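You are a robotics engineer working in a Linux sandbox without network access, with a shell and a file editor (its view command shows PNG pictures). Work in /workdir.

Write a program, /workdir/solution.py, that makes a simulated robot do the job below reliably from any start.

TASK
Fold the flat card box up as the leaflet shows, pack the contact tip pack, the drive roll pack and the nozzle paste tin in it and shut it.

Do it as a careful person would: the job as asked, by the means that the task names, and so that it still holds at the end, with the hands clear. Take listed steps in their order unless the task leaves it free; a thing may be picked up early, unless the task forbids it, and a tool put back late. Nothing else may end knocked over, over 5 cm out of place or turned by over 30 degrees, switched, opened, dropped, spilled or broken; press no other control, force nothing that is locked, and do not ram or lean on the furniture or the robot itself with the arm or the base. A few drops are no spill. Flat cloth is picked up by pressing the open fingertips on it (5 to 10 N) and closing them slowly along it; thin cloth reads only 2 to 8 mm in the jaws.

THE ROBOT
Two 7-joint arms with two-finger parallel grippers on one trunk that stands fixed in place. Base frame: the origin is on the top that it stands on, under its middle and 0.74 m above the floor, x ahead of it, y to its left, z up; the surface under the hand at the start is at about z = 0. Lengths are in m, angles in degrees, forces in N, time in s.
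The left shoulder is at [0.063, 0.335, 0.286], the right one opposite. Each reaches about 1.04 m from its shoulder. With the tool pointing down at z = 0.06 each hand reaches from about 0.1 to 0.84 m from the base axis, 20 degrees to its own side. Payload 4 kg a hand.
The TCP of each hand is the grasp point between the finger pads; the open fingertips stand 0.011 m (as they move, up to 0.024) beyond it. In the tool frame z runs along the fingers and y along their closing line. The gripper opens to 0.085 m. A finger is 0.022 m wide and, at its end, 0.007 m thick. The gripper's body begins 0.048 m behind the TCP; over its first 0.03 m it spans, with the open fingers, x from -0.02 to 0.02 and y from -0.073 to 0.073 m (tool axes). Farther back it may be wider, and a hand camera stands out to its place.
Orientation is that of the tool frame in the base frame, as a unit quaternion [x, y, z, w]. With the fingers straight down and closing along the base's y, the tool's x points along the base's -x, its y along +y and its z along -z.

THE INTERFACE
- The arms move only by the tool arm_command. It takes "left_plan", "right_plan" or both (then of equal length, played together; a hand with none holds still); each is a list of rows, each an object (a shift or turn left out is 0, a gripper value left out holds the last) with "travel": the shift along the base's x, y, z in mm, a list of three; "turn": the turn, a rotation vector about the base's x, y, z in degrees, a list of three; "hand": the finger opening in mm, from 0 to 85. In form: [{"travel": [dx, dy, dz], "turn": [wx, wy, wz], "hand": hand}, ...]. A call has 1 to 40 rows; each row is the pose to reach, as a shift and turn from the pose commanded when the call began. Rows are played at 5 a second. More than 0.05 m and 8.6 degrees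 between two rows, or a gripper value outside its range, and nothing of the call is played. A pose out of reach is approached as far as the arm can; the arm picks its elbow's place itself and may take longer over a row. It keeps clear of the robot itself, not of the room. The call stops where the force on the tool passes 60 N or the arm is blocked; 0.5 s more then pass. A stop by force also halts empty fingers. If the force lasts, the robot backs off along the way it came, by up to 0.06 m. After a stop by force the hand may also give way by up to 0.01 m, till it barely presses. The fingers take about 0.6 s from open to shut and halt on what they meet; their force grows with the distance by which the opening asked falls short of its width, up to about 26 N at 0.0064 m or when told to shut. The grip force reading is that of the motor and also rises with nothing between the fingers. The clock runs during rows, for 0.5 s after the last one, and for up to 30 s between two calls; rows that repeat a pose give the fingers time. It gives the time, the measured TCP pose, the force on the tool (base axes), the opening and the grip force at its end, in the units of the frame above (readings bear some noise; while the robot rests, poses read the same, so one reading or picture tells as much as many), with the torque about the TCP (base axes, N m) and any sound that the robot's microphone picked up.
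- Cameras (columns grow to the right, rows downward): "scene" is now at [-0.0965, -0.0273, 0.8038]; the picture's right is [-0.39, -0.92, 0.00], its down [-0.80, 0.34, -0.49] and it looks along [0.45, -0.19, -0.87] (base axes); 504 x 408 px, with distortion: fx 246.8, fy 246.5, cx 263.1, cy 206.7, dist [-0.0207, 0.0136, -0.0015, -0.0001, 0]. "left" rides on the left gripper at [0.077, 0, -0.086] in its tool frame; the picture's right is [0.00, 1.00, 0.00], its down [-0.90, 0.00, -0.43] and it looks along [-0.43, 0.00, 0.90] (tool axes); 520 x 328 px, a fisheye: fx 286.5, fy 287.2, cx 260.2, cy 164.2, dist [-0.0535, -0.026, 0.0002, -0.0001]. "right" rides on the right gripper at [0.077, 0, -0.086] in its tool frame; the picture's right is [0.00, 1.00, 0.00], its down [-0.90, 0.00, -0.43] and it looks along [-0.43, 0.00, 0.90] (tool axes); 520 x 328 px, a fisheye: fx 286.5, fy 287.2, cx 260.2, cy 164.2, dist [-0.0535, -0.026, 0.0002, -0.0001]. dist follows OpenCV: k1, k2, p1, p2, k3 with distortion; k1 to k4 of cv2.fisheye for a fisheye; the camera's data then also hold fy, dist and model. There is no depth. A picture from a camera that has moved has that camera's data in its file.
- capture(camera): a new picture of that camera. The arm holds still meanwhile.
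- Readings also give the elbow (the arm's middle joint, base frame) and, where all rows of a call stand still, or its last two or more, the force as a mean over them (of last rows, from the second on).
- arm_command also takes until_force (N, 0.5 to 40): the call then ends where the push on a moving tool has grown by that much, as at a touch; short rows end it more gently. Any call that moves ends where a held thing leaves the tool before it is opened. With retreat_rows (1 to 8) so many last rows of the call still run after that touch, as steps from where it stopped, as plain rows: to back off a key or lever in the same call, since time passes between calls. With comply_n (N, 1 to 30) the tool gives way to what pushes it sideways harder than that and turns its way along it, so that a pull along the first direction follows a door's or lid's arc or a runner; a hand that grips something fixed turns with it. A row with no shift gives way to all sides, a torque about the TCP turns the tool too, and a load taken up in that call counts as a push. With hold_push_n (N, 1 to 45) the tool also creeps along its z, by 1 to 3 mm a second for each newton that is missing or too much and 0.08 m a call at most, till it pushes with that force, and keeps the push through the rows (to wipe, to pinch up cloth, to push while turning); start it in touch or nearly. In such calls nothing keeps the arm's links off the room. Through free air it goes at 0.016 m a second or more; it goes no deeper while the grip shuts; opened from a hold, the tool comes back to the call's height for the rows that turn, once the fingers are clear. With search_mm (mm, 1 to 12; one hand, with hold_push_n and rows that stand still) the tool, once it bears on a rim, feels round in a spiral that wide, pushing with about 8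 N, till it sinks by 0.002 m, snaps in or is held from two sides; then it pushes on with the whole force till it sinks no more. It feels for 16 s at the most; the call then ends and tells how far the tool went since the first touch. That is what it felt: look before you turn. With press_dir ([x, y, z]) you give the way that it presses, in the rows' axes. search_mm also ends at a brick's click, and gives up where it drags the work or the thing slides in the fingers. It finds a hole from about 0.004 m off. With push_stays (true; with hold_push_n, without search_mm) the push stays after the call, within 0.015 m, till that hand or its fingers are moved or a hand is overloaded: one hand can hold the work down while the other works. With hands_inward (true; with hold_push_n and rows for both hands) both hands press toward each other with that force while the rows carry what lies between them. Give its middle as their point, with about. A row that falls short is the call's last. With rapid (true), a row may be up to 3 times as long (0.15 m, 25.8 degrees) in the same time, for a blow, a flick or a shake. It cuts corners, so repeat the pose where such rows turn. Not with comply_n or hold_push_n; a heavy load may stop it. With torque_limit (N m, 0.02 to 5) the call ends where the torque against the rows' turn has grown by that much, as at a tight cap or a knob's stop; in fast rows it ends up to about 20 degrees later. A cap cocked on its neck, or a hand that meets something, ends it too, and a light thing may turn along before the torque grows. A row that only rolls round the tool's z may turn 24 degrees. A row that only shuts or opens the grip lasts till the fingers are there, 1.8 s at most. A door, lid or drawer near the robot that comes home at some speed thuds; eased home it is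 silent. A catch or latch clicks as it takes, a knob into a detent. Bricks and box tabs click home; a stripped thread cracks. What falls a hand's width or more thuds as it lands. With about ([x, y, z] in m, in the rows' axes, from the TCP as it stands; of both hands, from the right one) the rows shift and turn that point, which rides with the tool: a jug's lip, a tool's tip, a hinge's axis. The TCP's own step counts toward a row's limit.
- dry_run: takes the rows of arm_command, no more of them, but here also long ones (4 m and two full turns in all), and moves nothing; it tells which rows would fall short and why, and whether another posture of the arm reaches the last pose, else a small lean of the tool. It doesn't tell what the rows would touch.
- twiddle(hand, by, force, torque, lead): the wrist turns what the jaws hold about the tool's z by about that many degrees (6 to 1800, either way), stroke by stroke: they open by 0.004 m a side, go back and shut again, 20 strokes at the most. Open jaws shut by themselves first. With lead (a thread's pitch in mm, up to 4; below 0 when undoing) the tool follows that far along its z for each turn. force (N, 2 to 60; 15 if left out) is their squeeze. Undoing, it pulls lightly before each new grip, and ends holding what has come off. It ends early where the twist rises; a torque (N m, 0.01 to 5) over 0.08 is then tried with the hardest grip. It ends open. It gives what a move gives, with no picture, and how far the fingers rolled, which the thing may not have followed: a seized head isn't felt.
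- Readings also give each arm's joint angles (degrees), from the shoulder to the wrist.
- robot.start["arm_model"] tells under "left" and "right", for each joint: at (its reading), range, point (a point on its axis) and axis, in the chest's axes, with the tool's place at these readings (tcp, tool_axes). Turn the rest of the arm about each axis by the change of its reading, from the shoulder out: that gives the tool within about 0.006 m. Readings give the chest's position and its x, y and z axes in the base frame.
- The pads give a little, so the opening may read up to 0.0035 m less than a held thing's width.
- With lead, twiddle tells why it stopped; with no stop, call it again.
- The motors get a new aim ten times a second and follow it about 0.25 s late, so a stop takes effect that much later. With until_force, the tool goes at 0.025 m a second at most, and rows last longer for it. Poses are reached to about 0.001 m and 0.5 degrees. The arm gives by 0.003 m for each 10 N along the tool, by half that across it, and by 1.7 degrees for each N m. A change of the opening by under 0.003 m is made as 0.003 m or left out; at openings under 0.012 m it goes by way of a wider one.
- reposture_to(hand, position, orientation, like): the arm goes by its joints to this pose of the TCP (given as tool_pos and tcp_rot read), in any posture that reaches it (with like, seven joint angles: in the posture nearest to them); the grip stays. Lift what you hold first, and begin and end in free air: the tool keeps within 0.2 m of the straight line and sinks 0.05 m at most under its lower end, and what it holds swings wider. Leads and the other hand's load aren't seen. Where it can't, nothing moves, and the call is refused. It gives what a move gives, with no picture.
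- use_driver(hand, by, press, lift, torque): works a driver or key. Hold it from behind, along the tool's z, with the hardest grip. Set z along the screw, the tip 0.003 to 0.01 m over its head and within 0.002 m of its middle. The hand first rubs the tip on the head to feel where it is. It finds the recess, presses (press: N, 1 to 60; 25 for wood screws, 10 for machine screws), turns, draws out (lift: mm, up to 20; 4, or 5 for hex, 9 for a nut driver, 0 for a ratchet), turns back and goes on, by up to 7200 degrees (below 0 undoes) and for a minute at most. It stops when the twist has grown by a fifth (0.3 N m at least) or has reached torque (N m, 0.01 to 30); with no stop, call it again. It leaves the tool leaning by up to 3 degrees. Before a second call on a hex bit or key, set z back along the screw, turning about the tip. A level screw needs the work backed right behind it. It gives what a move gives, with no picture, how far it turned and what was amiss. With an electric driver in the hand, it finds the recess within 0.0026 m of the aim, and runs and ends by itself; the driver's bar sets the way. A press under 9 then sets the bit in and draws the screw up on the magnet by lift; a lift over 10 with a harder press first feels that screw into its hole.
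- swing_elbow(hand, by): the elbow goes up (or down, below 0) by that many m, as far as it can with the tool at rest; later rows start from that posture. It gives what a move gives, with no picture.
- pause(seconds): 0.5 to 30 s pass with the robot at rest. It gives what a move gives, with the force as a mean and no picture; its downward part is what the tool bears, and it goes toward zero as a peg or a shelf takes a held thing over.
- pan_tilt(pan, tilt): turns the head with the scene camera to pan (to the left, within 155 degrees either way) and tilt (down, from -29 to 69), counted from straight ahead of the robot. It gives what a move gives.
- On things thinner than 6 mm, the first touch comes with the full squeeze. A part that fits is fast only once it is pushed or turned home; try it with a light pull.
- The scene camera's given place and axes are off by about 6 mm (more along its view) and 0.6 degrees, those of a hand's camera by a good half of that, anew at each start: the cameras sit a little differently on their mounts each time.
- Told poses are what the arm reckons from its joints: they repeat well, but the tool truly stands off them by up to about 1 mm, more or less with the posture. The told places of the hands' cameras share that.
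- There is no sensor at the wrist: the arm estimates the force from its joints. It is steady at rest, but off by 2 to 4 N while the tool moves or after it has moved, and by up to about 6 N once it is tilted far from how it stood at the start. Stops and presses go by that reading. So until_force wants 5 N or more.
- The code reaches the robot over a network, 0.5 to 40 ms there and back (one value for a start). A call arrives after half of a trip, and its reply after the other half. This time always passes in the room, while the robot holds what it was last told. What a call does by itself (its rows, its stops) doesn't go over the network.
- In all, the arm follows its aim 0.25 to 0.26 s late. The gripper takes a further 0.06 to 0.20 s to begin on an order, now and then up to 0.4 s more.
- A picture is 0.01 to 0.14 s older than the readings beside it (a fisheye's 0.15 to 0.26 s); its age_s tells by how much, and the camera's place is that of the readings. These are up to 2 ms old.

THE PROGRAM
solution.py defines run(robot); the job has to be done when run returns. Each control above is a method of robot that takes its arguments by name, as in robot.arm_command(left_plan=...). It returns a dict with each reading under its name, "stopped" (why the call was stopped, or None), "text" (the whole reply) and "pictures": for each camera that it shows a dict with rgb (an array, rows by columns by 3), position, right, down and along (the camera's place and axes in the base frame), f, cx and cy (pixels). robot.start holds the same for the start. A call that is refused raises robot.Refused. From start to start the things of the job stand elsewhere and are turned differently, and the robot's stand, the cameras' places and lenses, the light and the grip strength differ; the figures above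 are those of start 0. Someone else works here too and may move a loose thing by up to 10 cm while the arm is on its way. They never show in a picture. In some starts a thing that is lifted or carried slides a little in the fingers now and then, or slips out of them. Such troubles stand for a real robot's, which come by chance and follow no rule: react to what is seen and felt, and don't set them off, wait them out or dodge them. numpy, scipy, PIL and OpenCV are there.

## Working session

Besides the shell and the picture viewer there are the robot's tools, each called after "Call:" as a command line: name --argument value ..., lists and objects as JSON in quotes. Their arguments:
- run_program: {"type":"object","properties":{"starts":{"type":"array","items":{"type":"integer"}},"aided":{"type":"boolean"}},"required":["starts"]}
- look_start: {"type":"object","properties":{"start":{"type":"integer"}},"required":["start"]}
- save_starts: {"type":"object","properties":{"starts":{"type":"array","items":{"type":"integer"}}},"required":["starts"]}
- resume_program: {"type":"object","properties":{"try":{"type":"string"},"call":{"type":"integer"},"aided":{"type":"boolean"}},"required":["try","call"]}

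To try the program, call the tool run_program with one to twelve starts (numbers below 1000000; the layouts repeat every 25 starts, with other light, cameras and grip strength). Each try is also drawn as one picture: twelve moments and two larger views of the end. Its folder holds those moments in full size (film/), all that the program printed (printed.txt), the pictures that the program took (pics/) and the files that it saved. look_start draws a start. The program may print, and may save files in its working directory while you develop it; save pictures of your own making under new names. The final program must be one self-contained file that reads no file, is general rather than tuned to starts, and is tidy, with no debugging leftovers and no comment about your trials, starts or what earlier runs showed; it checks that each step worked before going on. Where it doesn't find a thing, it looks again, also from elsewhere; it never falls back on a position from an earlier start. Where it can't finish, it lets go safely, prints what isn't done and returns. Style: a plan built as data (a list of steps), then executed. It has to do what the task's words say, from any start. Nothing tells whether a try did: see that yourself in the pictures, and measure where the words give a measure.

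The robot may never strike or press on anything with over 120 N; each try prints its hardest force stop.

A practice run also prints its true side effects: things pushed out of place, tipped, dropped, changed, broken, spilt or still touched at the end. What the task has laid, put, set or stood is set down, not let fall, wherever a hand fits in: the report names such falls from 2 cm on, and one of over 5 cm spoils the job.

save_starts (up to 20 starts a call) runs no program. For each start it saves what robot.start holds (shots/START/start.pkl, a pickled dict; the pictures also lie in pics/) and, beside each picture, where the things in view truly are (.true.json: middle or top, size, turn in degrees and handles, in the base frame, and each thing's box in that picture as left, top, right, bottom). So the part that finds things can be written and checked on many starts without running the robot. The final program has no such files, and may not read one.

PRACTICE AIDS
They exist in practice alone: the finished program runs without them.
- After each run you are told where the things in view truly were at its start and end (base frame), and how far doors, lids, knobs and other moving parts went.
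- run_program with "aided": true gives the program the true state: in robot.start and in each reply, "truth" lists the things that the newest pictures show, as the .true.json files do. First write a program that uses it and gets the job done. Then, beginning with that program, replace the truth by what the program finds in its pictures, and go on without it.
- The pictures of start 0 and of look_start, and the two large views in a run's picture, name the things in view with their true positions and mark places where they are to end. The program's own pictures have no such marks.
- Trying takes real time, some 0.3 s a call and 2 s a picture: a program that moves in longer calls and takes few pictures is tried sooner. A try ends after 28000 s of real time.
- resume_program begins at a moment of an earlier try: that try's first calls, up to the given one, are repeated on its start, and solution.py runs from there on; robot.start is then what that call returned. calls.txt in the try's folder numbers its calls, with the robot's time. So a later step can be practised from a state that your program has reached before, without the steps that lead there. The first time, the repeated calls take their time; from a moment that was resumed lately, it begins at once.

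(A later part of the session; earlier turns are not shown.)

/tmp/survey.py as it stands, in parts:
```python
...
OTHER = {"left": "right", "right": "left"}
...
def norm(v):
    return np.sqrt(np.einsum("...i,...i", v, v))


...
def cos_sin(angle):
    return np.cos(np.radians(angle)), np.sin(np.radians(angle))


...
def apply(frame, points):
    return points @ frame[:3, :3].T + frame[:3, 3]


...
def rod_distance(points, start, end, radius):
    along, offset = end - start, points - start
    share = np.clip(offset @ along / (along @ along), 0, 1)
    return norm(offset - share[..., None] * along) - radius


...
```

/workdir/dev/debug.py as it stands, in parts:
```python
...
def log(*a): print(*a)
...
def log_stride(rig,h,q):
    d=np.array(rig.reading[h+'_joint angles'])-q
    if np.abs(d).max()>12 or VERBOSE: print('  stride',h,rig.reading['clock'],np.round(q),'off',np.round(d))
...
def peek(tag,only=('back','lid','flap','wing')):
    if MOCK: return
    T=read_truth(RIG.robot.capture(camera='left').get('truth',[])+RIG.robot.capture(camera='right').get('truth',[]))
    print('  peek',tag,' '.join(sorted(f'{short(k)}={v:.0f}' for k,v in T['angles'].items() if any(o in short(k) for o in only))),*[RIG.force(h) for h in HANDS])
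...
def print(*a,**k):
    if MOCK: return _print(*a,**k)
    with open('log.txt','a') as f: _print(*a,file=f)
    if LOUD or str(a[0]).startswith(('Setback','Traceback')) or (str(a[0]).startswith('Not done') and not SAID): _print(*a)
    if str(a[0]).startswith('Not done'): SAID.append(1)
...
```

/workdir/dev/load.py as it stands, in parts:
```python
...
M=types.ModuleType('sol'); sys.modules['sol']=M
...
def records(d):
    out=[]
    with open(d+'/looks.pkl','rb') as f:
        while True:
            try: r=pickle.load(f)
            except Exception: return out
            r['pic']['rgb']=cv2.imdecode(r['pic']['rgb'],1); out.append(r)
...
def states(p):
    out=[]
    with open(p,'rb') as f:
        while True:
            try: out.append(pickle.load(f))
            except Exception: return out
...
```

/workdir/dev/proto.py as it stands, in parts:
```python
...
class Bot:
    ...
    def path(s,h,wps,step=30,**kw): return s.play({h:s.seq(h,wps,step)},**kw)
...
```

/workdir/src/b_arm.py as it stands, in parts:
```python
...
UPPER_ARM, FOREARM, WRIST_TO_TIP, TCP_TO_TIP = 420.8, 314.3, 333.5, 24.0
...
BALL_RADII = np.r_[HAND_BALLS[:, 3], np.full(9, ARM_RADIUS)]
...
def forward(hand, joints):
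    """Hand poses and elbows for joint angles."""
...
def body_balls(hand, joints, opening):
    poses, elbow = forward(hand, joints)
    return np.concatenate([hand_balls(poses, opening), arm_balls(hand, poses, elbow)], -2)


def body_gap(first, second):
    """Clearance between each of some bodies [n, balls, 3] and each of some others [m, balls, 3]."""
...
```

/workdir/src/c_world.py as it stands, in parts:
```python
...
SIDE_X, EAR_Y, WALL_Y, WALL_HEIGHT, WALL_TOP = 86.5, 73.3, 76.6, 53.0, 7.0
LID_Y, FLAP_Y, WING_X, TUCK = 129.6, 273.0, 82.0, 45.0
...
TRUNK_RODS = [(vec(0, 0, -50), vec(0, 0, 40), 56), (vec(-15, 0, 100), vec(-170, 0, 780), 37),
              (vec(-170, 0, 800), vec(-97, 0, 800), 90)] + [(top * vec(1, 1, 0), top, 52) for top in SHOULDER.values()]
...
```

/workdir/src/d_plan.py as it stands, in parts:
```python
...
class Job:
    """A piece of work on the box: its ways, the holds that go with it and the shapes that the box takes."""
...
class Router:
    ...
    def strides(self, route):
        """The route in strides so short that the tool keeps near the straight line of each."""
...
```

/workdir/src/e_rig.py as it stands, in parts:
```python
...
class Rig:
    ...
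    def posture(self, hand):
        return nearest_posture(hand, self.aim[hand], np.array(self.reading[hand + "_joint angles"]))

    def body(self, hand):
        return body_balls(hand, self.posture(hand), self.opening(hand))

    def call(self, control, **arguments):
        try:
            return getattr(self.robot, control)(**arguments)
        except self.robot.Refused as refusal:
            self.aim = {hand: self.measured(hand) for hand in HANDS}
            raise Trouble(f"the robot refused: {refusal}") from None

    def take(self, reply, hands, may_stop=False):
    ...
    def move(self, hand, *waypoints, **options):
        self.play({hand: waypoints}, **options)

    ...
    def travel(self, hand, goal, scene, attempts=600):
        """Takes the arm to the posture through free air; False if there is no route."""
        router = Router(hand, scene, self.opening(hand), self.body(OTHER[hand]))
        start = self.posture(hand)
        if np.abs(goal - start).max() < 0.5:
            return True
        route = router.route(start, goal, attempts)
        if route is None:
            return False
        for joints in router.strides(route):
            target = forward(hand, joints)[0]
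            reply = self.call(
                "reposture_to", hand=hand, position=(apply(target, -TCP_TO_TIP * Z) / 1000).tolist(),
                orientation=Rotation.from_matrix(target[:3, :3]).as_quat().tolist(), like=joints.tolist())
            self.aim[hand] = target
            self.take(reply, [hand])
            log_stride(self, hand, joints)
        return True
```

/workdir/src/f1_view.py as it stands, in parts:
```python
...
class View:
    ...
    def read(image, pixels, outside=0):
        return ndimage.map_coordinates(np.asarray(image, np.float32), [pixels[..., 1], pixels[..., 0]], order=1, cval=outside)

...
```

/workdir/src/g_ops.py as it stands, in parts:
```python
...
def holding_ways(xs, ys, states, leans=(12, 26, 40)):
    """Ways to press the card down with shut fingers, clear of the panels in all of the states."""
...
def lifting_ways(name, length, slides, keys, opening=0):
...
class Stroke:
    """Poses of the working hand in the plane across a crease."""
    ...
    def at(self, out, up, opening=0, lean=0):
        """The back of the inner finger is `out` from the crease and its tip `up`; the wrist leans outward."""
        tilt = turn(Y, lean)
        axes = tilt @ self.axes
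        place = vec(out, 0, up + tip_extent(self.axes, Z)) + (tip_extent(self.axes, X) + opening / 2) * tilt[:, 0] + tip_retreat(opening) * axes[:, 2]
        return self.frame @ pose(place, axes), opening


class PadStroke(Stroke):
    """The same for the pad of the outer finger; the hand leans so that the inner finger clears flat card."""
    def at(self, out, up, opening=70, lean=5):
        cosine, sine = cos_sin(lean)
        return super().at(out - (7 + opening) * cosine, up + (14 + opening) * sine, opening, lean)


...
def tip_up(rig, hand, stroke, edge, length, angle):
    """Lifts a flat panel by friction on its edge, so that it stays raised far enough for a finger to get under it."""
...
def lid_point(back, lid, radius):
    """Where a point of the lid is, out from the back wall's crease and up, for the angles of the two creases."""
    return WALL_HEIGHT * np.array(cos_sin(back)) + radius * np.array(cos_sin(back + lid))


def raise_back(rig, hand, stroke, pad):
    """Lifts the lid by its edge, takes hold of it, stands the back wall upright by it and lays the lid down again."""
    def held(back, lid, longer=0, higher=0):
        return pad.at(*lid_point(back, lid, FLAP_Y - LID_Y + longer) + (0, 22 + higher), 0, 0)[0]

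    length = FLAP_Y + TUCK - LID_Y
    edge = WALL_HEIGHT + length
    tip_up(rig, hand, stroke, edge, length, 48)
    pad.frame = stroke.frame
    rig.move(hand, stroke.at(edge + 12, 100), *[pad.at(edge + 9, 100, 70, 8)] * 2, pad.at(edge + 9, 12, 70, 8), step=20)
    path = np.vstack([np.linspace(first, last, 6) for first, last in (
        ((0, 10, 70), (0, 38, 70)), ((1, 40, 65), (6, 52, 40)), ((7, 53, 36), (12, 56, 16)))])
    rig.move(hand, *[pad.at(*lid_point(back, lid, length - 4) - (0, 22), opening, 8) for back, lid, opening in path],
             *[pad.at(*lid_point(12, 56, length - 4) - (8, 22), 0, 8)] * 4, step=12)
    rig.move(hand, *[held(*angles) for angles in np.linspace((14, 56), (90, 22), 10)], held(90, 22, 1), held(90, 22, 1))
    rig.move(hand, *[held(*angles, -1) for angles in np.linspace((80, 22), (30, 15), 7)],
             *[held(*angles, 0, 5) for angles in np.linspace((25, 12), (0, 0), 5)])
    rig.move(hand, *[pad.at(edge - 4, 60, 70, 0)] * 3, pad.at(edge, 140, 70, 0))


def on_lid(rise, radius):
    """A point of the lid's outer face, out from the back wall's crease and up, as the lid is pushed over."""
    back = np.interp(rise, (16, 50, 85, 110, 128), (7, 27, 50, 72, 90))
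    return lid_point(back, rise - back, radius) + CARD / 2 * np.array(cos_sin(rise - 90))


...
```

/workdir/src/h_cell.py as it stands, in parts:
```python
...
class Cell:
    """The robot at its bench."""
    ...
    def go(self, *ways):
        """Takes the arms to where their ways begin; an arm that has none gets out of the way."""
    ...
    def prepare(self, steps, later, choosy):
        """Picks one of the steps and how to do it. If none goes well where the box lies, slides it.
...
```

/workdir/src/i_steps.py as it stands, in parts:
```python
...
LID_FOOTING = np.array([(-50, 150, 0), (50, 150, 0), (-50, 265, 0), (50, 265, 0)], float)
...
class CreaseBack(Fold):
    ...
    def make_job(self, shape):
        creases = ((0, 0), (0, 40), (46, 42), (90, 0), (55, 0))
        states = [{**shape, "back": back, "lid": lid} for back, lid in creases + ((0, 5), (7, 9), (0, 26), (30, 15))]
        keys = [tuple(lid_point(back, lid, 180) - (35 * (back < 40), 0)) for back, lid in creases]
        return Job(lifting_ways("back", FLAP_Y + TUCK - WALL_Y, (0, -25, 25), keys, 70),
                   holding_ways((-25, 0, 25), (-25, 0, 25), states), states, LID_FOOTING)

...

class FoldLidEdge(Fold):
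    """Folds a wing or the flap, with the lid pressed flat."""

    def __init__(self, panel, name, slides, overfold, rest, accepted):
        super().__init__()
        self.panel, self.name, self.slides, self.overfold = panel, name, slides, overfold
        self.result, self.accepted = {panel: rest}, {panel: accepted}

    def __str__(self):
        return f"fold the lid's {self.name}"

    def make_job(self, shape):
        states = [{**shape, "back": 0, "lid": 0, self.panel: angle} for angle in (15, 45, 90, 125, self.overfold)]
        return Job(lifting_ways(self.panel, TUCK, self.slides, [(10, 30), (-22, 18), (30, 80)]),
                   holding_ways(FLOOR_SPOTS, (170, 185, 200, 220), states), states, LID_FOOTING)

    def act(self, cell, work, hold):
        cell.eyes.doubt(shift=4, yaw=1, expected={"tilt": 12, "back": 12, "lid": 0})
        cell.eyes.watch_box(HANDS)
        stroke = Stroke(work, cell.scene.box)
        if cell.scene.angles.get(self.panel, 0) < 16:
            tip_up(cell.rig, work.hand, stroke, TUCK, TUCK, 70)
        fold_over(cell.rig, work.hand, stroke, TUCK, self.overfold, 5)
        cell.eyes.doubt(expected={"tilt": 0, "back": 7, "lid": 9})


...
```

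```bash
cd /workdir && cat dev/load.py dev/cl.py dev/mock.py dev/allmock.sh; cat > dev/t_gap.py <<'E'
import sys,json,glob,numpy as np
sys.path.insert(0,'/workdir/dev')
from load import *
def rows(d):
    L=[json.loads(l) for l in open(d+'/contact.txt')]
    return [(L[i],L[i+1]) for i in range(0,len(L),2)]
def gap(l,r):
    A=body_balls('left',np.array(l['q']),l['w']*1000); B=body_balls('right',np.array(r['q']),r['w']*1000)
    G=norm(A[:,None]-B[None])-BALL_RADII[:,None]-BALL_RADII; i,j=np.unravel_index(G.argmin(),G.shape); return G.min(),i,j
for d,ts in (('runs/067_start21',(412.0,413.9,414.9)),('runs/067_start16',(454.1,456.3,457.2))):
    for l,r in rows(d):
        if any(abs(l['t']-t)<.06 for t in ts) : print(d,l['t'],gap(l,r),l['w'],r['w'])
for d in sorted(glob.glob('runs/06[3-7]_*')):
    try: R=rows(d)
    except Exception: continue
    g=[(round(gap(l,r)[0]),l['t'],gap(l,r)[1:]) for l,r in R]; g.sort(); seen=[];out=[]
    for x in g:
        if all(abs(x[1]-t)>25 for t in seen): seen.append(x[1]); out.append((x[0],x[1],tuple(map(int,x[2]))))
    print(d,out[:5])
E
python dev/t_gap.py
```

```text
import sys,types,glob,pickle,json,time,numpy as np,cv2
sys.path.insert(0,'/workdir/dev')
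M=types.ModuleType('sol'); sys.modules['sol']=M
for f in sorted(glob.glob('/workdir/src/*.py'))+['/workdir/dev/debug.py']: exec(compile(open(f).read(),f,'exec'),M.__dict__)
M.MOCK='/tmp/x'
globals().update({k:v for k,v in M.__dict__.items() if not k.startswith('__')})
def records(d):
    out=[]
    with open(d+'/looks.pkl','rb') as f:
        while True:
            try: r=pickle.load(f)
            except Exception: return out
            r['pic']['rgb']=cv2.imdecode(r['pic']['rgb'],1); out.append(r)
class FakeRobot:
    def __init__(s,reading): s.start=reading
def bodies(reading):
    rig=Rig(FakeRobot(reading)); return np.vstack([rig.body(h) for h in HANDS]+[TRUNK_BALLS[:,:3]]),np.r_[BALL_RADII,BALL_RADII,TRUNK_BALLS[:,3]]+3
def draw(im,view,pts,col,r=1):
    k=im.shape[0]/view.light.shape[0]
    for u,v in view.project(pts):
        if u>-900: cv2.circle(im,(int(round((u+.5)*k-.5)),int(round((v+.5)*k-.5))),r,col,-1)
def tile(ims,n,path='/workdir/pics/v.png'):
    h=max(i.shape[0] for i in ims); w=max(i.shape[1] for i in ims); S=np.zeros((h*((len(ims)+n-1)//n),w*n,3),np.uint8)
    for k,i in enumerate(ims): S[h*(k//n):h*(k//n)+i.shape[0],w*(k%n):w*(k%n)+i.shape[1]]=i
    cv2.imwrite(path,S[...,::-1])
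def states(p):
    out=[]
    with open(p,'rb') as f:
        while True:
            try: out.append(pickle.load(f))
            except Exception: return out
def plan_view(sc,boxes=(),dots=None,k=.4):
    im=np.full((int(1700*k),int(1500*k),3),255,np.uint8); P=lambda p:np.column_stack([(p[:,0]+600)*k,(850-p[:,1])*k]).astype(np.int32)
    sq=np.array([(-1,-1,0),(1,-1,0),(1,1,0),(-1,1,0)],float)
    cv2.fillPoly(im,[P(apply(sc.bench,sq*[*sc.bench_half,0]))],(200,215,235)); cv2.fillPoly(im,[P(apply(sc.leaflet,sq*[210,96.5,0]))],(220,220,160))
    if dots is not None:
        for p in P(dots): cv2.circle(im,tuple(map(int,p)),1,(0,150,0),-1)
    for p in [vec(0,0,0),*SHOULDER.values()]: cv2.circle(im,tuple(map(int,P(p[None])[0])),int(54*k),(90,90,90),-1)
    for n,f in sc.items.items(): cv2.fillPoly(im,[P(apply(f,sq*ITEMS[n].size/2))],(200,0,200))
    for i,b in enumerate([sc.box,*boxes]):
        F=panel_frames(sc.angles)
        for n,p in PANELS.items(): cv2.polylines(im,[P(apply(b@F[n],p.outline))],True,(160,90,0) if i==0 else (255,0,0),1)
    return im
import sys,json,numpy as np
np.set_printoptions(precision=1,suppress=True,linewidth=170)
d,t0,t1=sys.argv[1],float(sys.argv[2]),float(sys.argv[3]); hs=sys.argv[4:] or['left','right']
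for l in open(d+'/contact.txt'):
    r=json.loads(l)
    if t0<=r['t']<=t1 and r['h'] in hs:
        a,m=np.array(r['aim']),np.array(r['m']); print(r['t'],r['h'][0],'m',m[:3,3],'aim-m',a[:3,3]-m[:3,3],'F',np.array(r['F']),'T',np.array(r['T']),'w',round(r['w']*1000,1),'q',np.round(r['q']).astype(int),(r['stop'] or '')[:30])
"""Kinematic stand-in for the robot: catches crashes and unreachable rows."""
import sys, pickle, json, numpy as np, runpy, time
from scipy.spatial.transform import Rotation as Rot
import types; M=types.ModuleType('sol'); sys.modules['sol']=M; G=M.__dict__; exec(compile(open('/workdir/solution.py').read(),'solution.py','exec'),G); G['MOCK']='/tmp/mock/states_'+sys.argv[1]; open(G['MOCK']+'.pkl','wb')
BL=eval(open('/workdir/dev/leaflets.txt').read())
CELL=[]; _ci=G['Cell'].__init__; G['Cell'].__init__=lambda s,r:(_ci(s,r),CELL.append(s))[0]
class Mock:
    class Refused(Exception): pass
    def __init__(s,n):
        s.start=pickle.load(open(f'/workdir/shots/{n}/start.pkl','rb'))
        s.start['truth']=json.load(open(f'/workdir/shots/{n}/pics/000_scene.true.json'))['things']
        if n in BL: s.start['truth'].append(dict(name='leaflet',centre=[BL[n][0]/1000,BL[n][1]/1000,0],yaw=BL[n][2]))
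        s.st={k:v for k,v in s.start.items()}; s.n=0; s.t=0; s.st['truth']=[]
    def reply(s):
        s.n+=1; o=dict(s.st); o.update(stopped=None,text='',clock=round(s.t,1)); return o
    def put(s,h,p,R,like=None):
        T=G['pose'](np.array(p)*1000+24*R[:,2],R)
        q=G['nearest_posture'](h,T,np.array(like if like is not None else s.st[h+'_joint angles']))
        m=np.minimum(q-G['JOINT_LOW'],G['JOINT_HIGH']-q).min()
        if m<2 or G['inverse'](h,T)[2]<2: print('REACH',s.n+1,h,np.round(p,3),round(m),file=sys.stderr)
        s.st[h+'_tool_pos']=list(p); s.st[h+'_tcp_rot']=Rot.from_matrix(R).as_quat().tolist(); s.st[h+'_joint angles']=q
    def arm_command(s,**k):
        for h in('left','right'):
            rows=k.get(h+'_plan')
            if not rows: continue
            p=np.array(s.st[h+'_tool_pos']); R=Rot.from_quat(s.st[h+'_tcp_rot']).as_matrix(); last=np.zeros(3)
            for i,r in enumerate(rows):
                t=np.array(r.get('travel',[0,0,0])); assert np.linalg.norm(t-last)<=50.01; last=t
                assert 0<=r.get('hand',0)<=85
                if 'hand' in r: s.st[h+'_gripper_width']=r['hand']/1000 or max([0]+[G['ITEMS'][n].size[1]/1000 for n,f in CELL[0].scene.items.items() if np.linalg.norm(f[:3,3]-1000*p)<45 and len(rows)==1])
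                if i%3==0 or i==len(rows)-1: s.put(h,p+t/1000,Rot.from_rotvec(np.radians(r.get('turn',[0,0,0]))).as_matrix()@R)
            s.t+=.5+.2*len(rows)
        return s.reply()
    def reposture_to(s,hand,position,orientation,like=None):
        s.t+=1+np.abs(np.array(like)-s.st[hand+'_joint angles']).max()/30
        s.put(hand,position,Rot.from_quat(orientation).as_matrix(),like); return s.reply()
    def pause(s,seconds): s.t+=seconds; return s.reply()
    def capture(s,camera): return s.reply()
    def pan_tilt(s,pan,tilt): return s.reply()
G['Rig'].bear=lambda s,h,t,f,l: s.move(h,s.loaded(h,t,f)) or t
_go=G['Cell'].go; import os; os.makedirs('/tmp/go',exist_ok=True); K=[0]
def go(cell,*ways,**k):
    blob=pickle.dumps((cell.scene,{k:v for k,v in cell.rig.reading.items() if k not in('pictures','truth')},cell.rig.aim,ways))
    try: return _go(cell,*ways,**k)
    except G['Trouble']:
        K[0]+=1
        if K[0]==1: open(f'/tmp/go/{sys.argv[1]}.pkl','wb').write(blob)
        raise
if __name__=='__main__':
    G['Cell'].go=go
    m=Mock(int(sys.argv[1])); t=time.time()
    G['run'](m)
    print('mock ok',m.n,'calls',round(m.t),'s; cpu',round(time.time()-t))
#!/bin/bash
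cd /workdir; mkdir -p /tmp/mock; export OMP_NUM_THREADS=1 OPENBLAS_NUM_THREADS=1
echo ${@:-$(seq 0 24)} | tr ' ' '\n' | xargs -P2 -I{} sh -c 'timeout 400 python3 dev/mock.py {} > /tmp/mock/{}.txt 2>&1'
for n in ${@:-$(seq 0 24)}; do f=/tmp/mock/$n.txt; echo "$n: done $(grep -c ^Done $f) slides $(grep -c ^slide $f) drag $(grep -c DRAG $f) reach $(grep -c REACH $f) minmerit $(grep ^choice $f | grep -oE ' [01]\.[0-9]+ (left|right)' | sort -n | head -1) | $(grep -m1 Setback $f | cut -c9-) | $(grep -m1 'Not done' $f | cut -c10-) | $(tail -1 $f | cut -c1-90)"; done
runs/067_start21 412.0 (np.float64(-2.885458415746527), np.int64(3), np.int64(18)) 0.0031 0.0
runs/067_start21 413.9 (np.float64(-5.135817898269451), np.int64(14), np.int64(20)) 0.0029 0.0
runs/067_start21 414.9 (np.float64(-5.213931757299392), np.int64(14), np.int64(20)) 0.0029 0.0
runs/067_start16 454.1 (np.float64(-5.2398251726410905), np.int64(18), np.int64(3)) 0.0 0.0027
runs/067_start16 456.3 (np.float64(-10.499776228576188), np.int64(17), np.int64(3)) 0.0 0.0027
runs/067_start16 457.2 (np.float64(-10.544894444401514), np.int64(17), np.int64(3)) 0.0 0.0027
runs/063_start12 [(10, 375.9, (19, 27)), (11, 178.5, (19, 28)), (15, 251.3, (14, 16)), (18, 326.9, (19, 27)), (22, 91.9, (8, 8))]
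runs/063_start19 [(1, 203.8, (19, 28)), (12, 265.6, (13, 4)), (22, 150.8, (12, 4)), (23, 292.3, (3, 3)), (32, 176.2, (19, 28))]
runs/063_start21 [(-1, 262.9, (19, 28)), (14, 111.8, (12, 12)), (21, 145.2, (8, 3)), (34, 182.8, (3, 5)), (43, 215.3, (12, 3))]
runs/063_start4 [(11, 218.1, (13, 4)), (17, 248.3, (13, 12)), (18, 273.8, (3, 3)), (19, 175.1, (4, 12)), (22, 134.6, (12, 4))]
runs/064_start12 [(13, 359.0, (3, 3)), (19, 328.8, (19, 27))]
runs/065_start12 [(-9, 356.9, (16, 14)), (19, 328.6, (19, 27))]
runs/066_start12 [(-1, 431.2, (8, 18)), (16, 322.9, (19, 28)), (26, 491.8, (3, 3)), (26, 678.5, (13, 3)), (27, 554.7, (8, 3))]
runs/067_start0 [(2, 574.2, (18, 3)), (8, 611.6, (18, 3)), (11, 384.9, (19, 28)), (13, 447.9, (15, 14)), (17, 545.5, (13, 3))]
runs/067_start1 [(4, 213.3, (12, 4)), (6, 320.2, (13, 13)), (6, 636.1, (13, 4)), (7, 86.8, (12, 14)), (9, 502.0, (14, 28))]
runs/067_start16 [(-11, 457.2, (17, 3)), (5, 289.6, (19, 27)), (9, 183.2, (4, 13)), (14, 117.0, (12, 4)), (35, 90.6, (19, 28))]
runs/067_start21 [(-5, 413.9, (14, 20)), (-2, 303.3, (19, 28)), (8, 246.5, (13, 4)), (21, 161.8, (12, 4)), (23, 105.2, (8, 8))]
runs/067_start22 [(18, 106.2, (8, 8)), (20, 392.4, (19, 27)), (25, 650.0, (2, 12)), (27, 524.0, (19, 26)), (27, 814.6, (13, 3))]
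runs/067_start23 [(2, 514.0, (18, 3)), (3, 198.0, (3, 3)), (9, 551.6, (18, 3)), (25, 370.6, (8, 3)), (25, 633.4, (7, 7))]
runs/067_start4 [(0, 392.7, (18, 3)), (6, 429.7, (18, 3)), (20, 183.4, (4, 12)), (20, 329.7, (8, 3)), (22, 141.4, (12, 4))]
runs/067_start9 [(18, 226.2, (19, 19)), (33, 349.6, (8, 16)), (34, 426.8, (13, 12)), (34, 479.6, (12, 4)), (36, 316.9, (8, 3))]
```

```bash
cd /workdir && for s in 4 23 1 22; do echo "=== $s"; grep -v stride runs/067_start$s/log.txt | awk '/Done: roll/{p=1} p' | head -10 | cut -c1-200; done; python dev/cl.py runs/067_start0 548 585 right | cut -c1-150
```

```text
=== 4
Done: roll the front wall over the ears and lock it 337.2 cpu 10
slide right 0.92 [198. -22.] 90 pinch
choice fold the back wall up and lay the lid back 0.92 right [  0. 332.   3.] [ 0.  0. -1.] hold [  0.  -25.    5.3] [ 0.   0.2 -1. ]
   catch off -1.9 [13.4 -0.5  6.5] table -0.2
  look back=0 flap=10 lid=-0
Setback: it did not work out to fold the back wall up and lay the lid back
choice fold the back wall up and lay the lid back 0.92 right [  0. 332.   3.] [ 0.  0. -1.] hold [  0.  -25.    5.3] [ 0.   0.2 -1. ]
   catch off 4.3 [13.6  2.7  5.1] table 0.0
  look flap=41
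Done: fold the back wall up and lay the lid back 438.0 cpu 13
=== 23
Done: roll the front wall over the ears and lock it 378.3 cpu 11
choice set the drive roll pack aside 0.93 right [ 578. -458.    3.] [ 0.  0. -1.]
   placed 40.2 [ 0.8 -0.7  0.7] [ 0.5 -0.  -0.3]
Done: set the drive roll pack aside 407.3 cpu 13
choice set the nozzle paste tin aside 0.81 right [ 556.7 -652.     5.3] [-0.2  0.1 -1. ]
   placed 49.5 [1.7 0.  2.6] [0.2 0.2 0.1]
Done: set the nozzle paste tin aside 429.8 cpu 14
choice set the contact tip pack aside 0.73 right [ 422.2 -581.1    5.3] [ 0.2 -0.1 -1. ]
   placed 42.1 [2.2 1.6 0.1] [ 0.4  0.1 -0.5]
Done: set the contact tip pack aside 452.1 cpu 14
=== 1
Done: roll the front wall over the ears and lock it 447.1 cpu 15
slide left 0.92 [  0. -88.] 0 pinch
choice fold the back wall up and lay the lid back 0.87 left [ 25. 332.   3.] [ 0.  0. -1.] hold [25.   0.   7.8] [-0.3  0.3 -0.9]
   catch off -2.4 [14.  -1.3  7.1] table 0.0
  look flap=41
Done: fold the back wall up and lay the lid back 510.1 cpu 17
choice fold the lid's flap 0.77 left [  0. 332.   3.] [ 0.2  0.  -1. ] hold [  0.  170.    7.8] [-0.3  0.3 -0.9]
  look lid=12
  look back=6 lid=6
   overfold [1.3 3.1 0.6] [ 0.3 -0.2  0.4]
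=== 22
Done: roll the front wall over the ears and lock it 480.2 cpu 16
choice fold the back wall up and lay the lid back 0.81 left [ 25. 332.   3.] [ 0.  0. -1.] hold [25.   0.   7.8] [ 0.   0.4 -0.9]
   catch off -3.1 [12.6  3.9  4.6] table 0.0
  look flap=41 lid=12
Done: fold the back wall up and lay the lid back 532.0 cpu 17
choice fold the lid's flap 0.84 left [ 25. 332.   3.] [ 0.  0. -1.] hold [ 25.  170.   10.1] [-0.5  0.5 -0.8]
  look back=6 lid=7
   overfold [-1.9  2.2  0.5] [ 0.1 -0.3  0. ]
  look flap=68 lid=12
Done: fold the lid's flap 557.7 cpu 19
548.5 r m [ 458.6 -614.5   80. ] aim-m [-0.7 -0.1  0. ] F [-1.4  0.8  1.4] T [-0.1 -0.2 -0.1] w 0.0 q [-36  37  -1  94   0  48  67] 
549.8 r m [ 458.6 -614.5   80. ] aim-m [-0.7 -0.1  0. ] F [-1.4  0.8  1.4] T [-0.1 -0.2 -0.1] w 0.0 q [-36  37  -1  94   0  48  67] 
551.7 r m [ 458.4 -614.4   80.3] aim-m [-0.5 -0.2 -0.3] F [-1.4  0.8  1.3] T [-0.1 -0.2 -0.1] w 0.0 q [-36  37  -1  94   0  48  67] 
552.8 r m [ 458.4 -614.5    8.3] aim-m [-0.5 -0.1 -0.3] F [0.5 0.3 0.8] T [-0.1  0.1 -0.2] w 0.0 q [-36  44  -1  97   1  38  67] 
554.0 r m [ 457.2 -613.8   -0.4] aim-m [-0.1 -0.2 -1.9] F [-0.5  0.8  5.9] T [ 0.1  0.2 -0.1] w 0.0 q [-36  45  -1  98   1  37  67] 
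554.9 r m [ 454.2 -609.4   -0.4] aim-m [-0.6  1.4 -1.6] F [ 0.7 -3.1  2.8] T [ 0.2  0.  -0.1] w 0.0 q [-36  44  -1  99   1  36  66] 
556.0 r m [ 453.3 -607.    -0.4] aim-m [-5.   7.7 -5. ] F [  6.  -11.1   5. ] T [ 0.   0.1 -0.1] w 0.0 q [-35  44   0 101   1  34  66] 
556.7 r m [ 453.2 -606.9   -0.4] aim-m [-6.1  9.1 -5.2] F [  7.3 -12.    4.1] T [ 0.   0.1 -0.1] w 0.0 q [-35  44   0 101   1  34  66] 
562.4 r m [ 452.9 -606.    64.8] aim-m [-0.3 -0.1  0. ] F [0.  0.1 1.1] T [-0.2 -0.1 -0.2] w 0.0 q [-36  38  -1  97   1  45  66] 
565.1 r m [ 434.7 -578.2    9.5] aim-m [ 0.6 -0.2  0.3] F [ 0.9 -1.2  1.2] T [ 0.1  0.2 -0.1] w 70.5 q [-37  45  -2  97  -2  46  69] 
571.3 r m [ 381.8 -491.7  160.8] aim-m [-0.4 -0.4 -0.3] F [ 0.8 -0.5  0.8] T [ 0.   0.2 -0.2] w 0.0 q [-33  21  -4 106  -3  60  63] 
574.2 r m [ 292.4 -350.2  208.6] aim-m [ 0.5 -0.2 -0.1] F [-1.  -1.1  0.2] T [ 0.  -0.2 -0.4] w 0.0 q [-19  -4 -12 126  -1  59  39] 
578.5 r m [ 425.3 -562.    26.2] aim-m [ 0.4 -0.9  0.4] F [-0.2 -0.9 -0.5] T [ 0.1  0.1 -0.3] w 0.0 q [-33  38  -1 108   1  35  64] 
580.4 r m [ 430.7 -571.1  132.3] aim-m [ 0.3 -0.3 -0.4] F [ 0.8 -0.2  0.6] T [ 0.   0.  -0.2] w 70.5 q [-34  28  -1 100   1  52  65] 
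582.5 r m [ 430.7 -571.   132. ] aim-m [ 0.2 -0.3 -0.1] F [ 0.8 -0.3  0.7] T [ 0.   0.  -0.2] w 70.5 q [-34  28  -1 100   1  52  64] 
583.5 r m [ 430.7 -571.   132. ] aim-m [ 0.2 -0.3 -0.1] F [ 0.8 -0.2  0.6] T [ 0.   0.  -0.2] w 70.5 q [-34  28  -1 100   1  52  64] 
584.8 r m [ 458.  -614.7   79.9] aim-m [-0.1  0.2  0.1] F [-0.2  1.4  1.9] T [-0.5 -0.  -0.2] w 70.5 q [-36  37  -1  94   1  49  67] 
```

```bash
cd /workdir && tail -14 runs/067_start9/calls.txt | cut -c1-330; python dev/cl.py runs/067_start9 484 520 | cut -c1-170; grep -c . runs/067_start9/calls.txt
```

```text
257 459.4 s arm_command
258 460.3 s arm_command
259 461.2 s arm_command
260 462.1 s arm_command
261 462.8 s arm_command
262 467.9 s arm_command
263 473.6 s arm_command
264 479.6 s arm_command
265 481.1 s arm_command
266 483.7 s arm_command
267 485.2 s arm_command
268 487.3 s arm_command
269 487.3 s capture
270 487.3 s capture
485.2 l m [ 230.1 -303.3    7.3] aim-m [ -1.6   7.9 -25.7] F [-0.9  3.6 33.9] T [0.1 0.  0.3] w 0.0 q [ 86  52   4  88  39  24 102] 
485.2 r m [ 238.3 -402.9   89. ] aim-m [-0.2  0.2 -0. ] F [-1.4 -1.2 -2. ] T [ 0.2 -0.1  0. ] w 30.0 q [-12  24  -1 128   9  51  10] 
487.3 l m [ 229.9 -303.3   80.4] aim-m [ 0.1 -0.  -0.4] F [-1.2 -2.   1. ] T [ 0.4 -0.1  0.2] w 0.0 q [ 82  45  -2  86  37  34 108] 
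487.3 r m [ 238.3 -402.9   89.3] aim-m [-0.1  0.2 -0.3] F [-0.3 -0.8 -1.9] T [-0.   0.1  0.1] w 30.0 q [-12  24  -1 128   9  52  10] 
270
```

```bash
cd /workdir && cat > dev/t_ref.py <<'E'
import sys; sys.path.insert(0,'/workdir/dev')
from load import *
R=records('runs/067_start9'); rd=R[-1]['reading']; S=states('runs/067_start9/states.pkl')[-1]
class FR:
    class Refused(Exception): pass
    start=rd
    def reposture_to(s,hand,position,orientation,like):
        q0=np.array(rd[hand+'_joint angles']); q1=np.array(like); print(hand,q0,'->',q1)
        Q=np.linspace(q0,q1,9); P=forward(hand,Q)[0]
        B=body_balls(hand,Q,0); o=cell.rig.body(OTHER[hand])
        print(P[:,:3,3]); print('gap',body_gap(B,o[None]).ravel()); print('trunk',np.min([rod_distance(B,*r)-BALL_RADII for r in TRUNK_RODS[:3]],(0,2)))
        raise s.Refused('x')
class Eyes:
    def __init__(s,*a): pass
M.Eyes=Eyes
cell=Cell(FR()); cell.scene.__dict__.update(S['scene']); cell.shape=S['shape']
step,ch=cell.prepare([CreaseBack()],[],False)
for i in range(3):
    try: cell.go(ch.hold,ch.work)
    except Trouble as t: print(t)
E
python dev/t_ref.py
```

```text
choice fold the back wall up and lay the lid back 0.91 left [  0. 332.   3.] [ 0.  0. -1.] hold [0.  0.  7.8] [-0.3  0.3 -0.9]
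right [-11.9  23.7  -0.6 128.    8.6  51.5   9.8] -> [-18.3  24.1   0.  132.  -12.4  48.9 -11.5]
[[ 238.1 -404.7   89.1]
 [ 234.7 -394.8   87.4]
 [ 232.1 -384.9   86. ]
 [ 230.2 -375.1   84.8]
 [ 229.1 -365.5   84. ]
 [ 228.8 -356.2   83.4]
 [ 229.1 -347.1   83. ]
 [ 230.2 -338.4   82.8]
 [ 232.  -330.    82.8]]
gap [40.2 40.9 41.7 42.4 41.4 32.7 24.4 16.9 10.4]
trunk [306.7 307.4 308.  308.7 309.3 309.9 310.5 311.2 311.8]
the robot refused: x
right [-11.9  23.7  -0.6 128.    8.6  51.5   9.8] -> [-18.3  24.1   0.  132.  -12.4  48.9 -11.5]
[[ 238.1 -404.7   89.1]
 [ 234.7 -394.8   87.4]
 [ 232.1 -384.9   86. ]
 [ 230.2 -375.1   84.8]
 [ 229.1 -365.5   84. ]
 [ 228.8 -356.2   83.4]
 [ 229.1 -347.1   83. ]
 [ 230.2 -338.4   82.8]
 [ 232.  -330.    82.8]]
gap [40.2 40.9 41.7 42.4 41.4 32.7 24.4 16.9 10.4]
trunk [306.7 307.4 308.  308.7 309.3 309.9 310.5 311.2 311.8]
the robot refused: x
right [-11.9  23.7  -0.6 128.    8.6  51.5   9.8] -> [-18.3  24.1   0.  132.  -12.4  48.9 -11.5]
[[ 238.1 -404.7   89.1]
 [ 234.7 -394.8   87.4]
 [ 232.1 -384.9   86. ]
 [ 230.2 -375.1   84.8]
 [ 229.1 -365.5   84. ]
 [ 228.8 -356.2   83.4]
 [ 229.1 -347.1   83. ]
 [ 230.2 -338.4   82.8]
 [ 232.  -330.    82.8]]
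gap [40.2 40.9 41.7 42.4 41.4 32.7 24.4 16.9 10.4]
trunk [306.7 307.4 308.  308.7 309.3 309.9 310.5 311.2 311.8]
the robot refused: x
```

```bash
cd /workdir && python - <<'E'
import re
p='src/g_ops.py'; s=open(p).read()
a=s.index('def raise_back'); b=s.index('def on_lid')
s=s[:a]+'''def on_flap(back, lid, flap):
    """The same for the middle of the flap."""
    return lid_point(back, lid, FLAP_Y - LID_Y) + TUCK / 2 * np.array(cos_sin(back + lid + flap))


def raise_back(rig, hand, pad):
    """Scoops the lid up by its raised flap, takes hold of that, stands the back wall upright by it and lays the lid down."""
    def held(back, lid, longer=0, higher=0):
        return pad.at(*lid_point(back, lid, FLAP_Y - LID_Y + longer) + (0, 22 + higher), 0, 0)[0]

    edge = FLAP_Y + TUCK - WALL_Y
    rig.move(hand, *[pad.at(edge + 9, 70, 70, 8)] * 2, pad.at(edge + 9, 7, 70, 8), step=20)
    path = np.vstack([np.linspace(first, last, 6) for first, last in (
        ((0, 0, 20, 70), (0, 24, 38, 70)), ((0, 28, 38, 70), (5, 44, 38, 40)), ((6, 45, 36, 36), (9, 48, 30, 16)))])
    rig.move(hand, *[pad.at(*on_flap(*angles), opening, 8) for *angles, opening in path],
             *[pad.at(*on_flap(9, 48, 30) - (4, 0), 0, 4)] * 4, step=12)
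    peek('pinched')
    rig.move(hand, *[held(*angles) for angles in np.linspace((14, 56), (90, 22), 10)], held(90, 22, 1), held(90, 22, 1))
    peek('up')
    rig.move(hand, *[held(*angles, -1) for angles in np.linspace((80, 22), (30, 15), 7)],
             *[held(*angles, 0, 5) for angles in np.linspace((25, 12), (0, 0), 5)])
    rig.move(hand, *[pad.at(edge - 4, 60, 70, 0)] * 3, pad.at(edge, 140, 70, 0))


'''+s[b:]
open(p,'w').write(s)

p='src/i_steps.py'; s=open(p).read()
a=s.index('        creases = ((0, 0), (0, 40)'); b=s.index('class FoldLidEdge')
s=s[:a]+'''        creases = ((0, 0), (14, 56), (52, 39), (90, 22), (55, 18))
        states = [{**shape, "back": back, "lid": lid, "flap": 90 - back - lid} for back, lid in creases + ((7, 9), (0, 26), (30, 15))]
        keys = [tuple(lid_point(back, lid, FLAP_Y - LID_Y) + (-4, 22)) for back, lid in creases]
        return Job(lifting_ways("back", FLAP_Y + TUCK - WALL_Y, (0, -25, 25), keys, 50),
                   holding_ways((-25, 0, 25), (-25, 0, 25), states), states, LID_FOOTING)

    def act(self, cell, work, hold):
        stroke = PadStroke(work, cell.scene.box)
        if sum(cell.scene.angles.get(name, 0) for name in self.result) < 24:
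            tip_up(cell.rig, work.hand, Stroke(work, cell.scene.box), FLAP_Y + TUCK - WALL_Y, TUCK, 72)
            peek('kinked')
        raise_back(cell.rig, work.hand, stroke)


'''+s[b:]
open(p,'w').write(s)

p='src/e_rig.py'; s=open(p).read()
a=s.index('        for joints in router.strides(route):')
s=s[:a]+'''        for joints in router.strides(route):
            self.stride(hand, joints)
        return True

    def stride(self, hand, joints):
        """Goes by the joints; where the robot won't, as it is close to the other arm, by rows along the same path."""
        path = forward(hand, np.linspace(self.posture(hand), joints, 9))[0]
        try:
            reply = self.call(
                "reposture_to", hand=hand, position=(apply(path[-1], -TCP_TO_TIP * Z) / 1000).tolist(),
                orientation=Rotation.from_matrix(path[-1, :3, :3]).as_quat().tolist(), like=joints.tolist())
        except Trouble:
            log('   by rows', hand)
            return self.move(hand, *path[1:])
        self.aim[hand] = path[-1]
        self.take(reply, [hand])
        log_stride(self, hand, joints)


'''
open(p,'w').write(s)
E
cat src/f1_view.py
```

```text
# ---------------------------------------------------------------- pictures

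TABLE_WARMTH, CARD_WARMTH = -0.235, 0.43     # log of red over blue, against neutral grey
WARMTH_BINS = np.linspace(-1, 1, 201)


class Camera:
    """What has been learned about one camera: its colour cast and how it sits on its mount."""

    def __init__(self, name):
        self.name, self.mount, self.votes = name, np.eye(4), np.zeros(len(WARMTH_BINS) - 1)

    def cast(self, warmths):
        """The warmth of neutral grey, told from where grey, table and card cluster in all pictures so far."""
        self.votes += np.histogram(warmths, WARMTH_BINS)[0]
        votes, casts = np.sqrt(ndimage.gaussian_filter1d(self.votes, 2)), np.arange(-0.16, 0.27, 0.005)
        fit = sum(np.interp(casts + known, WARMTH_BINS[1:] - 0.005, votes) for known in (TABLE_WARMTH, 0, CARD_WARMTH))
        return casts[fit.argmax()]


class View:
    """One picture, with what its pixels look like."""

    def __init__(self, camera, picture, balls, radii):
        self.camera, self.lens = camera, picture
        self.told = pose(1000 * np.array(picture["position"]), np.column_stack([picture[k] for k in ("right", "down", "along")]))
        self.rgb = np.asarray(picture["rgb"], np.float32)
        red, green, blue = np.moveaxis(np.log(cv2.GaussianBlur(self.rgb, (0, 0), 0.7) + 2), -1, 0)
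        self.light = np.exp(green) / np.percentile(np.exp(green), 85)
        cast = camera.cast((red - blue)[self.light > 0.4])
        self.warmth, self.green = red - blue - cast, green - (red + blue) / 2
        self.table = (np.abs(self.warmth + 0.3) < 0.15) & (np.abs(self.green) < 0.07) & (self.light > 0.25)
        self.card = (self.warmth > 0.24) & (self.warmth < 1.2) & (np.abs(self.green - 0.07) < 0.12) & (self.light > 0.1)
        self.hidden = self.covered(self.ball_rims(balls, radii))

    @property
    def frame(self):
        return self.told @ self.camera.mount

    def project(self, points, frame=None):
        """Pixels for points in the base frame; far off the picture for points that are out of view."""
        x, y, z = np.moveaxis(unapply(self.frame if frame is None else frame, points), -1, 0)
        lens, k, off_axis = self.lens, self.lens["dist"], np.hypot(x, y) + 1e-9
        angle = np.arctan2(off_axis, z)
        if lens["model"] == "fisheye":
            square = angle * angle
            scale = angle * (1 + square * (k[0] + square * (k[1] + square * (k[2] + square * k[3])))) / off_axis
            u, v = x * scale, y * scale
        else:
            x, y = x / np.maximum(z, 1), y / np.maximum(z, 1)
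            square = x * x + y * y
            scale = 1 + square * (k[0] + square * (k[1] + square * k[4]))
            u = x * scale + 2 * k[2] * x * y + k[3] * (square + 2 * x * x)
            v = y * scale + 2 * k[3] * x * y + k[2] * (square + 2 * y * y)
        return np.stack([np.where(angle < 1.02, lens["cx"] + lens["f"] * u, -999), lens["cy"] + lens["fy"] * v], -1)

    @staticmethod
    def read(image, pixels, outside=0):
        return ndimage.map_coordinates(np.asarray(image, np.float32), [pixels[..., 1], pixels[..., 0]], order=1, cval=outside)

    def at(self, image, points, outside=0):
        return self.read(image, self.project(points), outside)

    def ball_rims(self, balls, radii):
        far = norm(balls - self.frame[:3, 3]) > radii + 25
        balls, radii = balls[far], radii[far]
        sight = unit(balls - self.frame[:3, 3])
        across = unit(np.cross(sight, self.frame[:3, 0] + 0.01))
        cosine, sine = cos_sin(np.arange(0, 360, 20)[:, None, None])
        return np.swapaxes(balls + radii[:, None] * (cosine * across + sine * np.cross(sight, across)), 0, 1)

    def covered(self, clouds):
        """The pixels inside the outlines of some clouds of points."""
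        mask = np.zeros(self.light.shape, np.uint8)
        for cloud in clouds:
            pixels = self.project(cloud)
            pixels = pixels[pixels[:, 0] > -999].round().astype(np.int32)
            if len(pixels) > 2:
                cv2.fillConvexPoly(mask, cv2.convexHull(pixels), 1)
        return mask > 0


def seek(views, evidence, points, weights, origin, reach, swing):
    """The frame near the origin where weighted points gather most evidence, and the mean that they gather there."""
    size = norm(points).max()
    step = max(min(max(reach) / 4, size / 10), max(reach) / 20)
    spin = min(np.degrees(step / size) * 1.7, 12)
    evidence = [np.asarray(image, np.float32) for image in evidence]
    xs, ys, yaws = [np.arange(-(limit // pitch), limit // pitch + 1) * pitch for limit, pitch in zip((*reach, swing), (step, step, spin))]
    while True:
        frames = grid_frames(origin, xs, ys, yaws).reshape(-1, 4, 4)
        scores = np.concatenate([sum(view.at(image, placed(part, points)) for view, image in zip(views, evidence)) @ weights
                                 for part in np.array_split(frames, len(frames) // 2000 + 1)])
        origin = frames[scores.argmax()]
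        if step < 1.2:
            return origin, scores.max() / np.abs(weights).sum()
        step, spin = step / 2, spin / 2
        xs = ys = np.arange(-3, 4) * step
        yaws = np.arange(-3, 4) * spin if swing else [0]


def patch(xs, ys, z=0):
    return np.stack(np.broadcast_arrays(np.asarray(xs, float)[:, None], ys, z), -1).reshape(-1, 3)


def bench_points(scene, pitch, z=0):
    return apply(scene.bench, patch(*[np.arange(-half, half, pitch) for half in scene.bench_half], z))


def find_bench(views):
    """The frame and half sizes of the blue top. Its back is the long side along which the dark wall stands."""
    steps = np.arange(-1300, 1300, 6)
    points = patch(steps, steps)
    votes = sum(view.at((2 * (view.table & (view.warmth < -0.17)) - 1) * ~view.hidden, points) for view in views)
    labels = ndimage.label(ndimage.binary_opening(votes.reshape(len(steps), -1) > 0.3, np.ones((7, 7))))[0].ravel()
    points = points[(labels > 0) & (np.bincount(labels)[labels] > 700)]
    if not len(points):
        raise Trouble("the bench is not in sight")

    def extent(yaw):
        return np.percentile(unapply(flat_pose(0, 0, yaw), points)[:, :2], (0.3, 99.7), axis=0) + vec(-4, 4)[:, None]

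    yaw = min(np.arange(0, 90, 0.5), key=lambda yaw: np.diff(extent(yaw), axis=0).prod())
    yaw += 90 * np.diff(extent(yaw), axis=0).argmax()
    low, high = extent(yaw)
    middle, half = flat_pose(0, 0, yaw) @ flat_pose(*(low + high) / 2, 0), (high - low) / 2
    beyond = patch(np.linspace(-half[0], half[0], 40), half[1] + vec(30, 60))
    return min((middle, middle @ flat_pose(0, 0, 180)), key=lambda frame: np.nanmedian(
        [view.at(view.light, apply(frame, beyond), np.nan) for view in views])), half


def leaflet_points(xs, shares):
    """Points of the leaflet's face, by how far up it they are."""
    return np.vstack([patch(xs, LEAFLET_FACE[0, 1:2] + share * (LEAFLET_FACE[2, 1] - LEAFLET_FACE[0, 1]), share * LEAFLET_FACE[2, 2])
                      for share in shares])


def find_leaflet(views, origin, reach, swing):
    """Fits the leaning board to the cream pixels, with bare table before it and beside it."""
    evidence = []
    for view in views:
        cream = np.clip((cv2.GaussianBlur(view.warmth, (0, 0), 1) - 0.02) / 0.03, -0.3, 1) * np.where(view.card, 0.3, 1)
        evidence.append(np.where(view.table | (view.light < 0.45), -1, cream) * ~view.hidden)
    across = np.linspace(-204, 204, 9)
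    inside = np.vstack([leaflet_points(across, (0.02, 0.25, 0.5, 0.75, 0.98)), patch(across[[0, -1]], vec(0, 85))])
    outside = np.vstack([leaflet_points((-217, 217), np.linspace(0, 1, 7)), patch(across, vec(-104))])
    return seek(views, evidence, np.vstack([inside, outside]), np.r_[np.ones(len(inside)), -np.ones(len(outside))], origin, reach, swing)


def leaflet_cover(view, scene):
    corners = np.vstack([LEAFLET_FACE, LEAFLET_FACE[:2] * vec(1, -1, 1)]) * 1.03
    return view.covered([apply(scene.leaflet, np.vstack([np.linspace(a, b, 12) for a, b in product(corners, corners)]))])


def face_points(angles, spacing):
    """Points spread over the faces of all panels, in the box frame, and the panel that each is on."""
    frames, grid = panel_frames(angles), patch(np.arange(-6, 7) * spacing, np.arange(-186, 318, spacing), CARD / 2)
    inside = (grid[:, :2] @ np.swapaxes(PANEL_SIDES[..., :2], 1, 2) - PANEL_SIDES[:, None, :, 2]).max(-1) < -0.5
    return np.vstack([apply(frames[name], grid[chosen]) for name, chosen in zip(PANELS, inside)])


def find_box(views, scene):
    """The place where the box, in its present shape, covers most card and least table."""
    evidence = [(view.card - 2.0 * view.table) * ~(view.hidden | leaflet_cover(view, scene)) for view in views]
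    spots, points = bench_points(scene, 12), face_points(scene.angles, 22)
    card = np.array([view.at(image, spots) > 0.5 for view, image in zip(views, evidence)])
    if card.any(0).sum() < 30:
        raise Trouble("the box is not in sight")
    best, middle = np.argsort(-card.sum(1))[:2], pose(points.mean(0) * vec(1, 1, 0))
    found, _ = seek([views[k] for k in best], [evidence[k] for k in best], unapply(middle, points), np.ones(len(points)),
                    pose(np.median(spots[card.any(0)], 0)), (130, 130), 180)
    return found @ np.linalg.inv(middle)


def item_colour(view, name):
    tint = ITEMS[name].tint
    return (tint[0] * view.warmth + tint[1] * view.green > tint[2]) & (view.light > 0.04)


def item_points(item, grow, z):
    """Points round an item, so far outside its outline."""
    half = item.size[:2] / 2 + grow
    if item.round:
        return np.column_stack([*(half[:, None] * cos_sin(np.arange(0, 360, 20))), np.full(18, z)])
    shares = np.linspace(-1, 1, 5)
    return np.vstack([patch(half[0] * shares, half[1] * vec(-1, 1), z), patch(half[0] * vec(-1, 1), half[1] * shares[1:-1], z)])


def find_item(views, scene, name, spots):
    """The item's frame, if a patch of its colour and size shows near one of the spots."""
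    item = ITEMS[name]
    blind = [view.hidden | leaflet_cover(view, scene) for view in views]
    colours = [item_colour(view, name) & ~mask for view, mask in zip(views, blind)]
    votes = sum(view.at(ndimage.uniform_filter(colour * 1.0, 5), spots) for view, colour in zip(views, colours))
    if votes.max() < 0.15:
        return None
    start = np.median(spots[(norm(spots - spots[votes.argmax()]) < 50) & (votes > 0.3 * votes.max())], 0)
    near = [k for k, view in enumerate(views) if view.at(~blind[k], start[None])[0] > 0.5]
    near = sorted(near, key=lambda k: norm(views[k].frame[:3, 3] - start))[:2]
    evidence = [np.where((views[k].table | views[k].card) & ~colours[k], -1, 1) * ~blind[k] for k in near]
    inside = np.vstack([item_points(item, grow, z) for grow, z in ((-2, item.size[2]), (-9, item.size[2]), (-2, 2))])
    outside = np.vstack([item_points(item, 3, z) for z in (0, item.size[2])])
    frame, score = seek([views[k] for k in near], evidence, np.vstack([inside, outside]),
                        np.r_[np.ones(len(inside)), np.full(len(outside), -0.5)], pose(start * vec(1, 1, 0)), (28, 28), 90 * (not item.round))
    return frame if score > 0.3 * len(near) else None
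```

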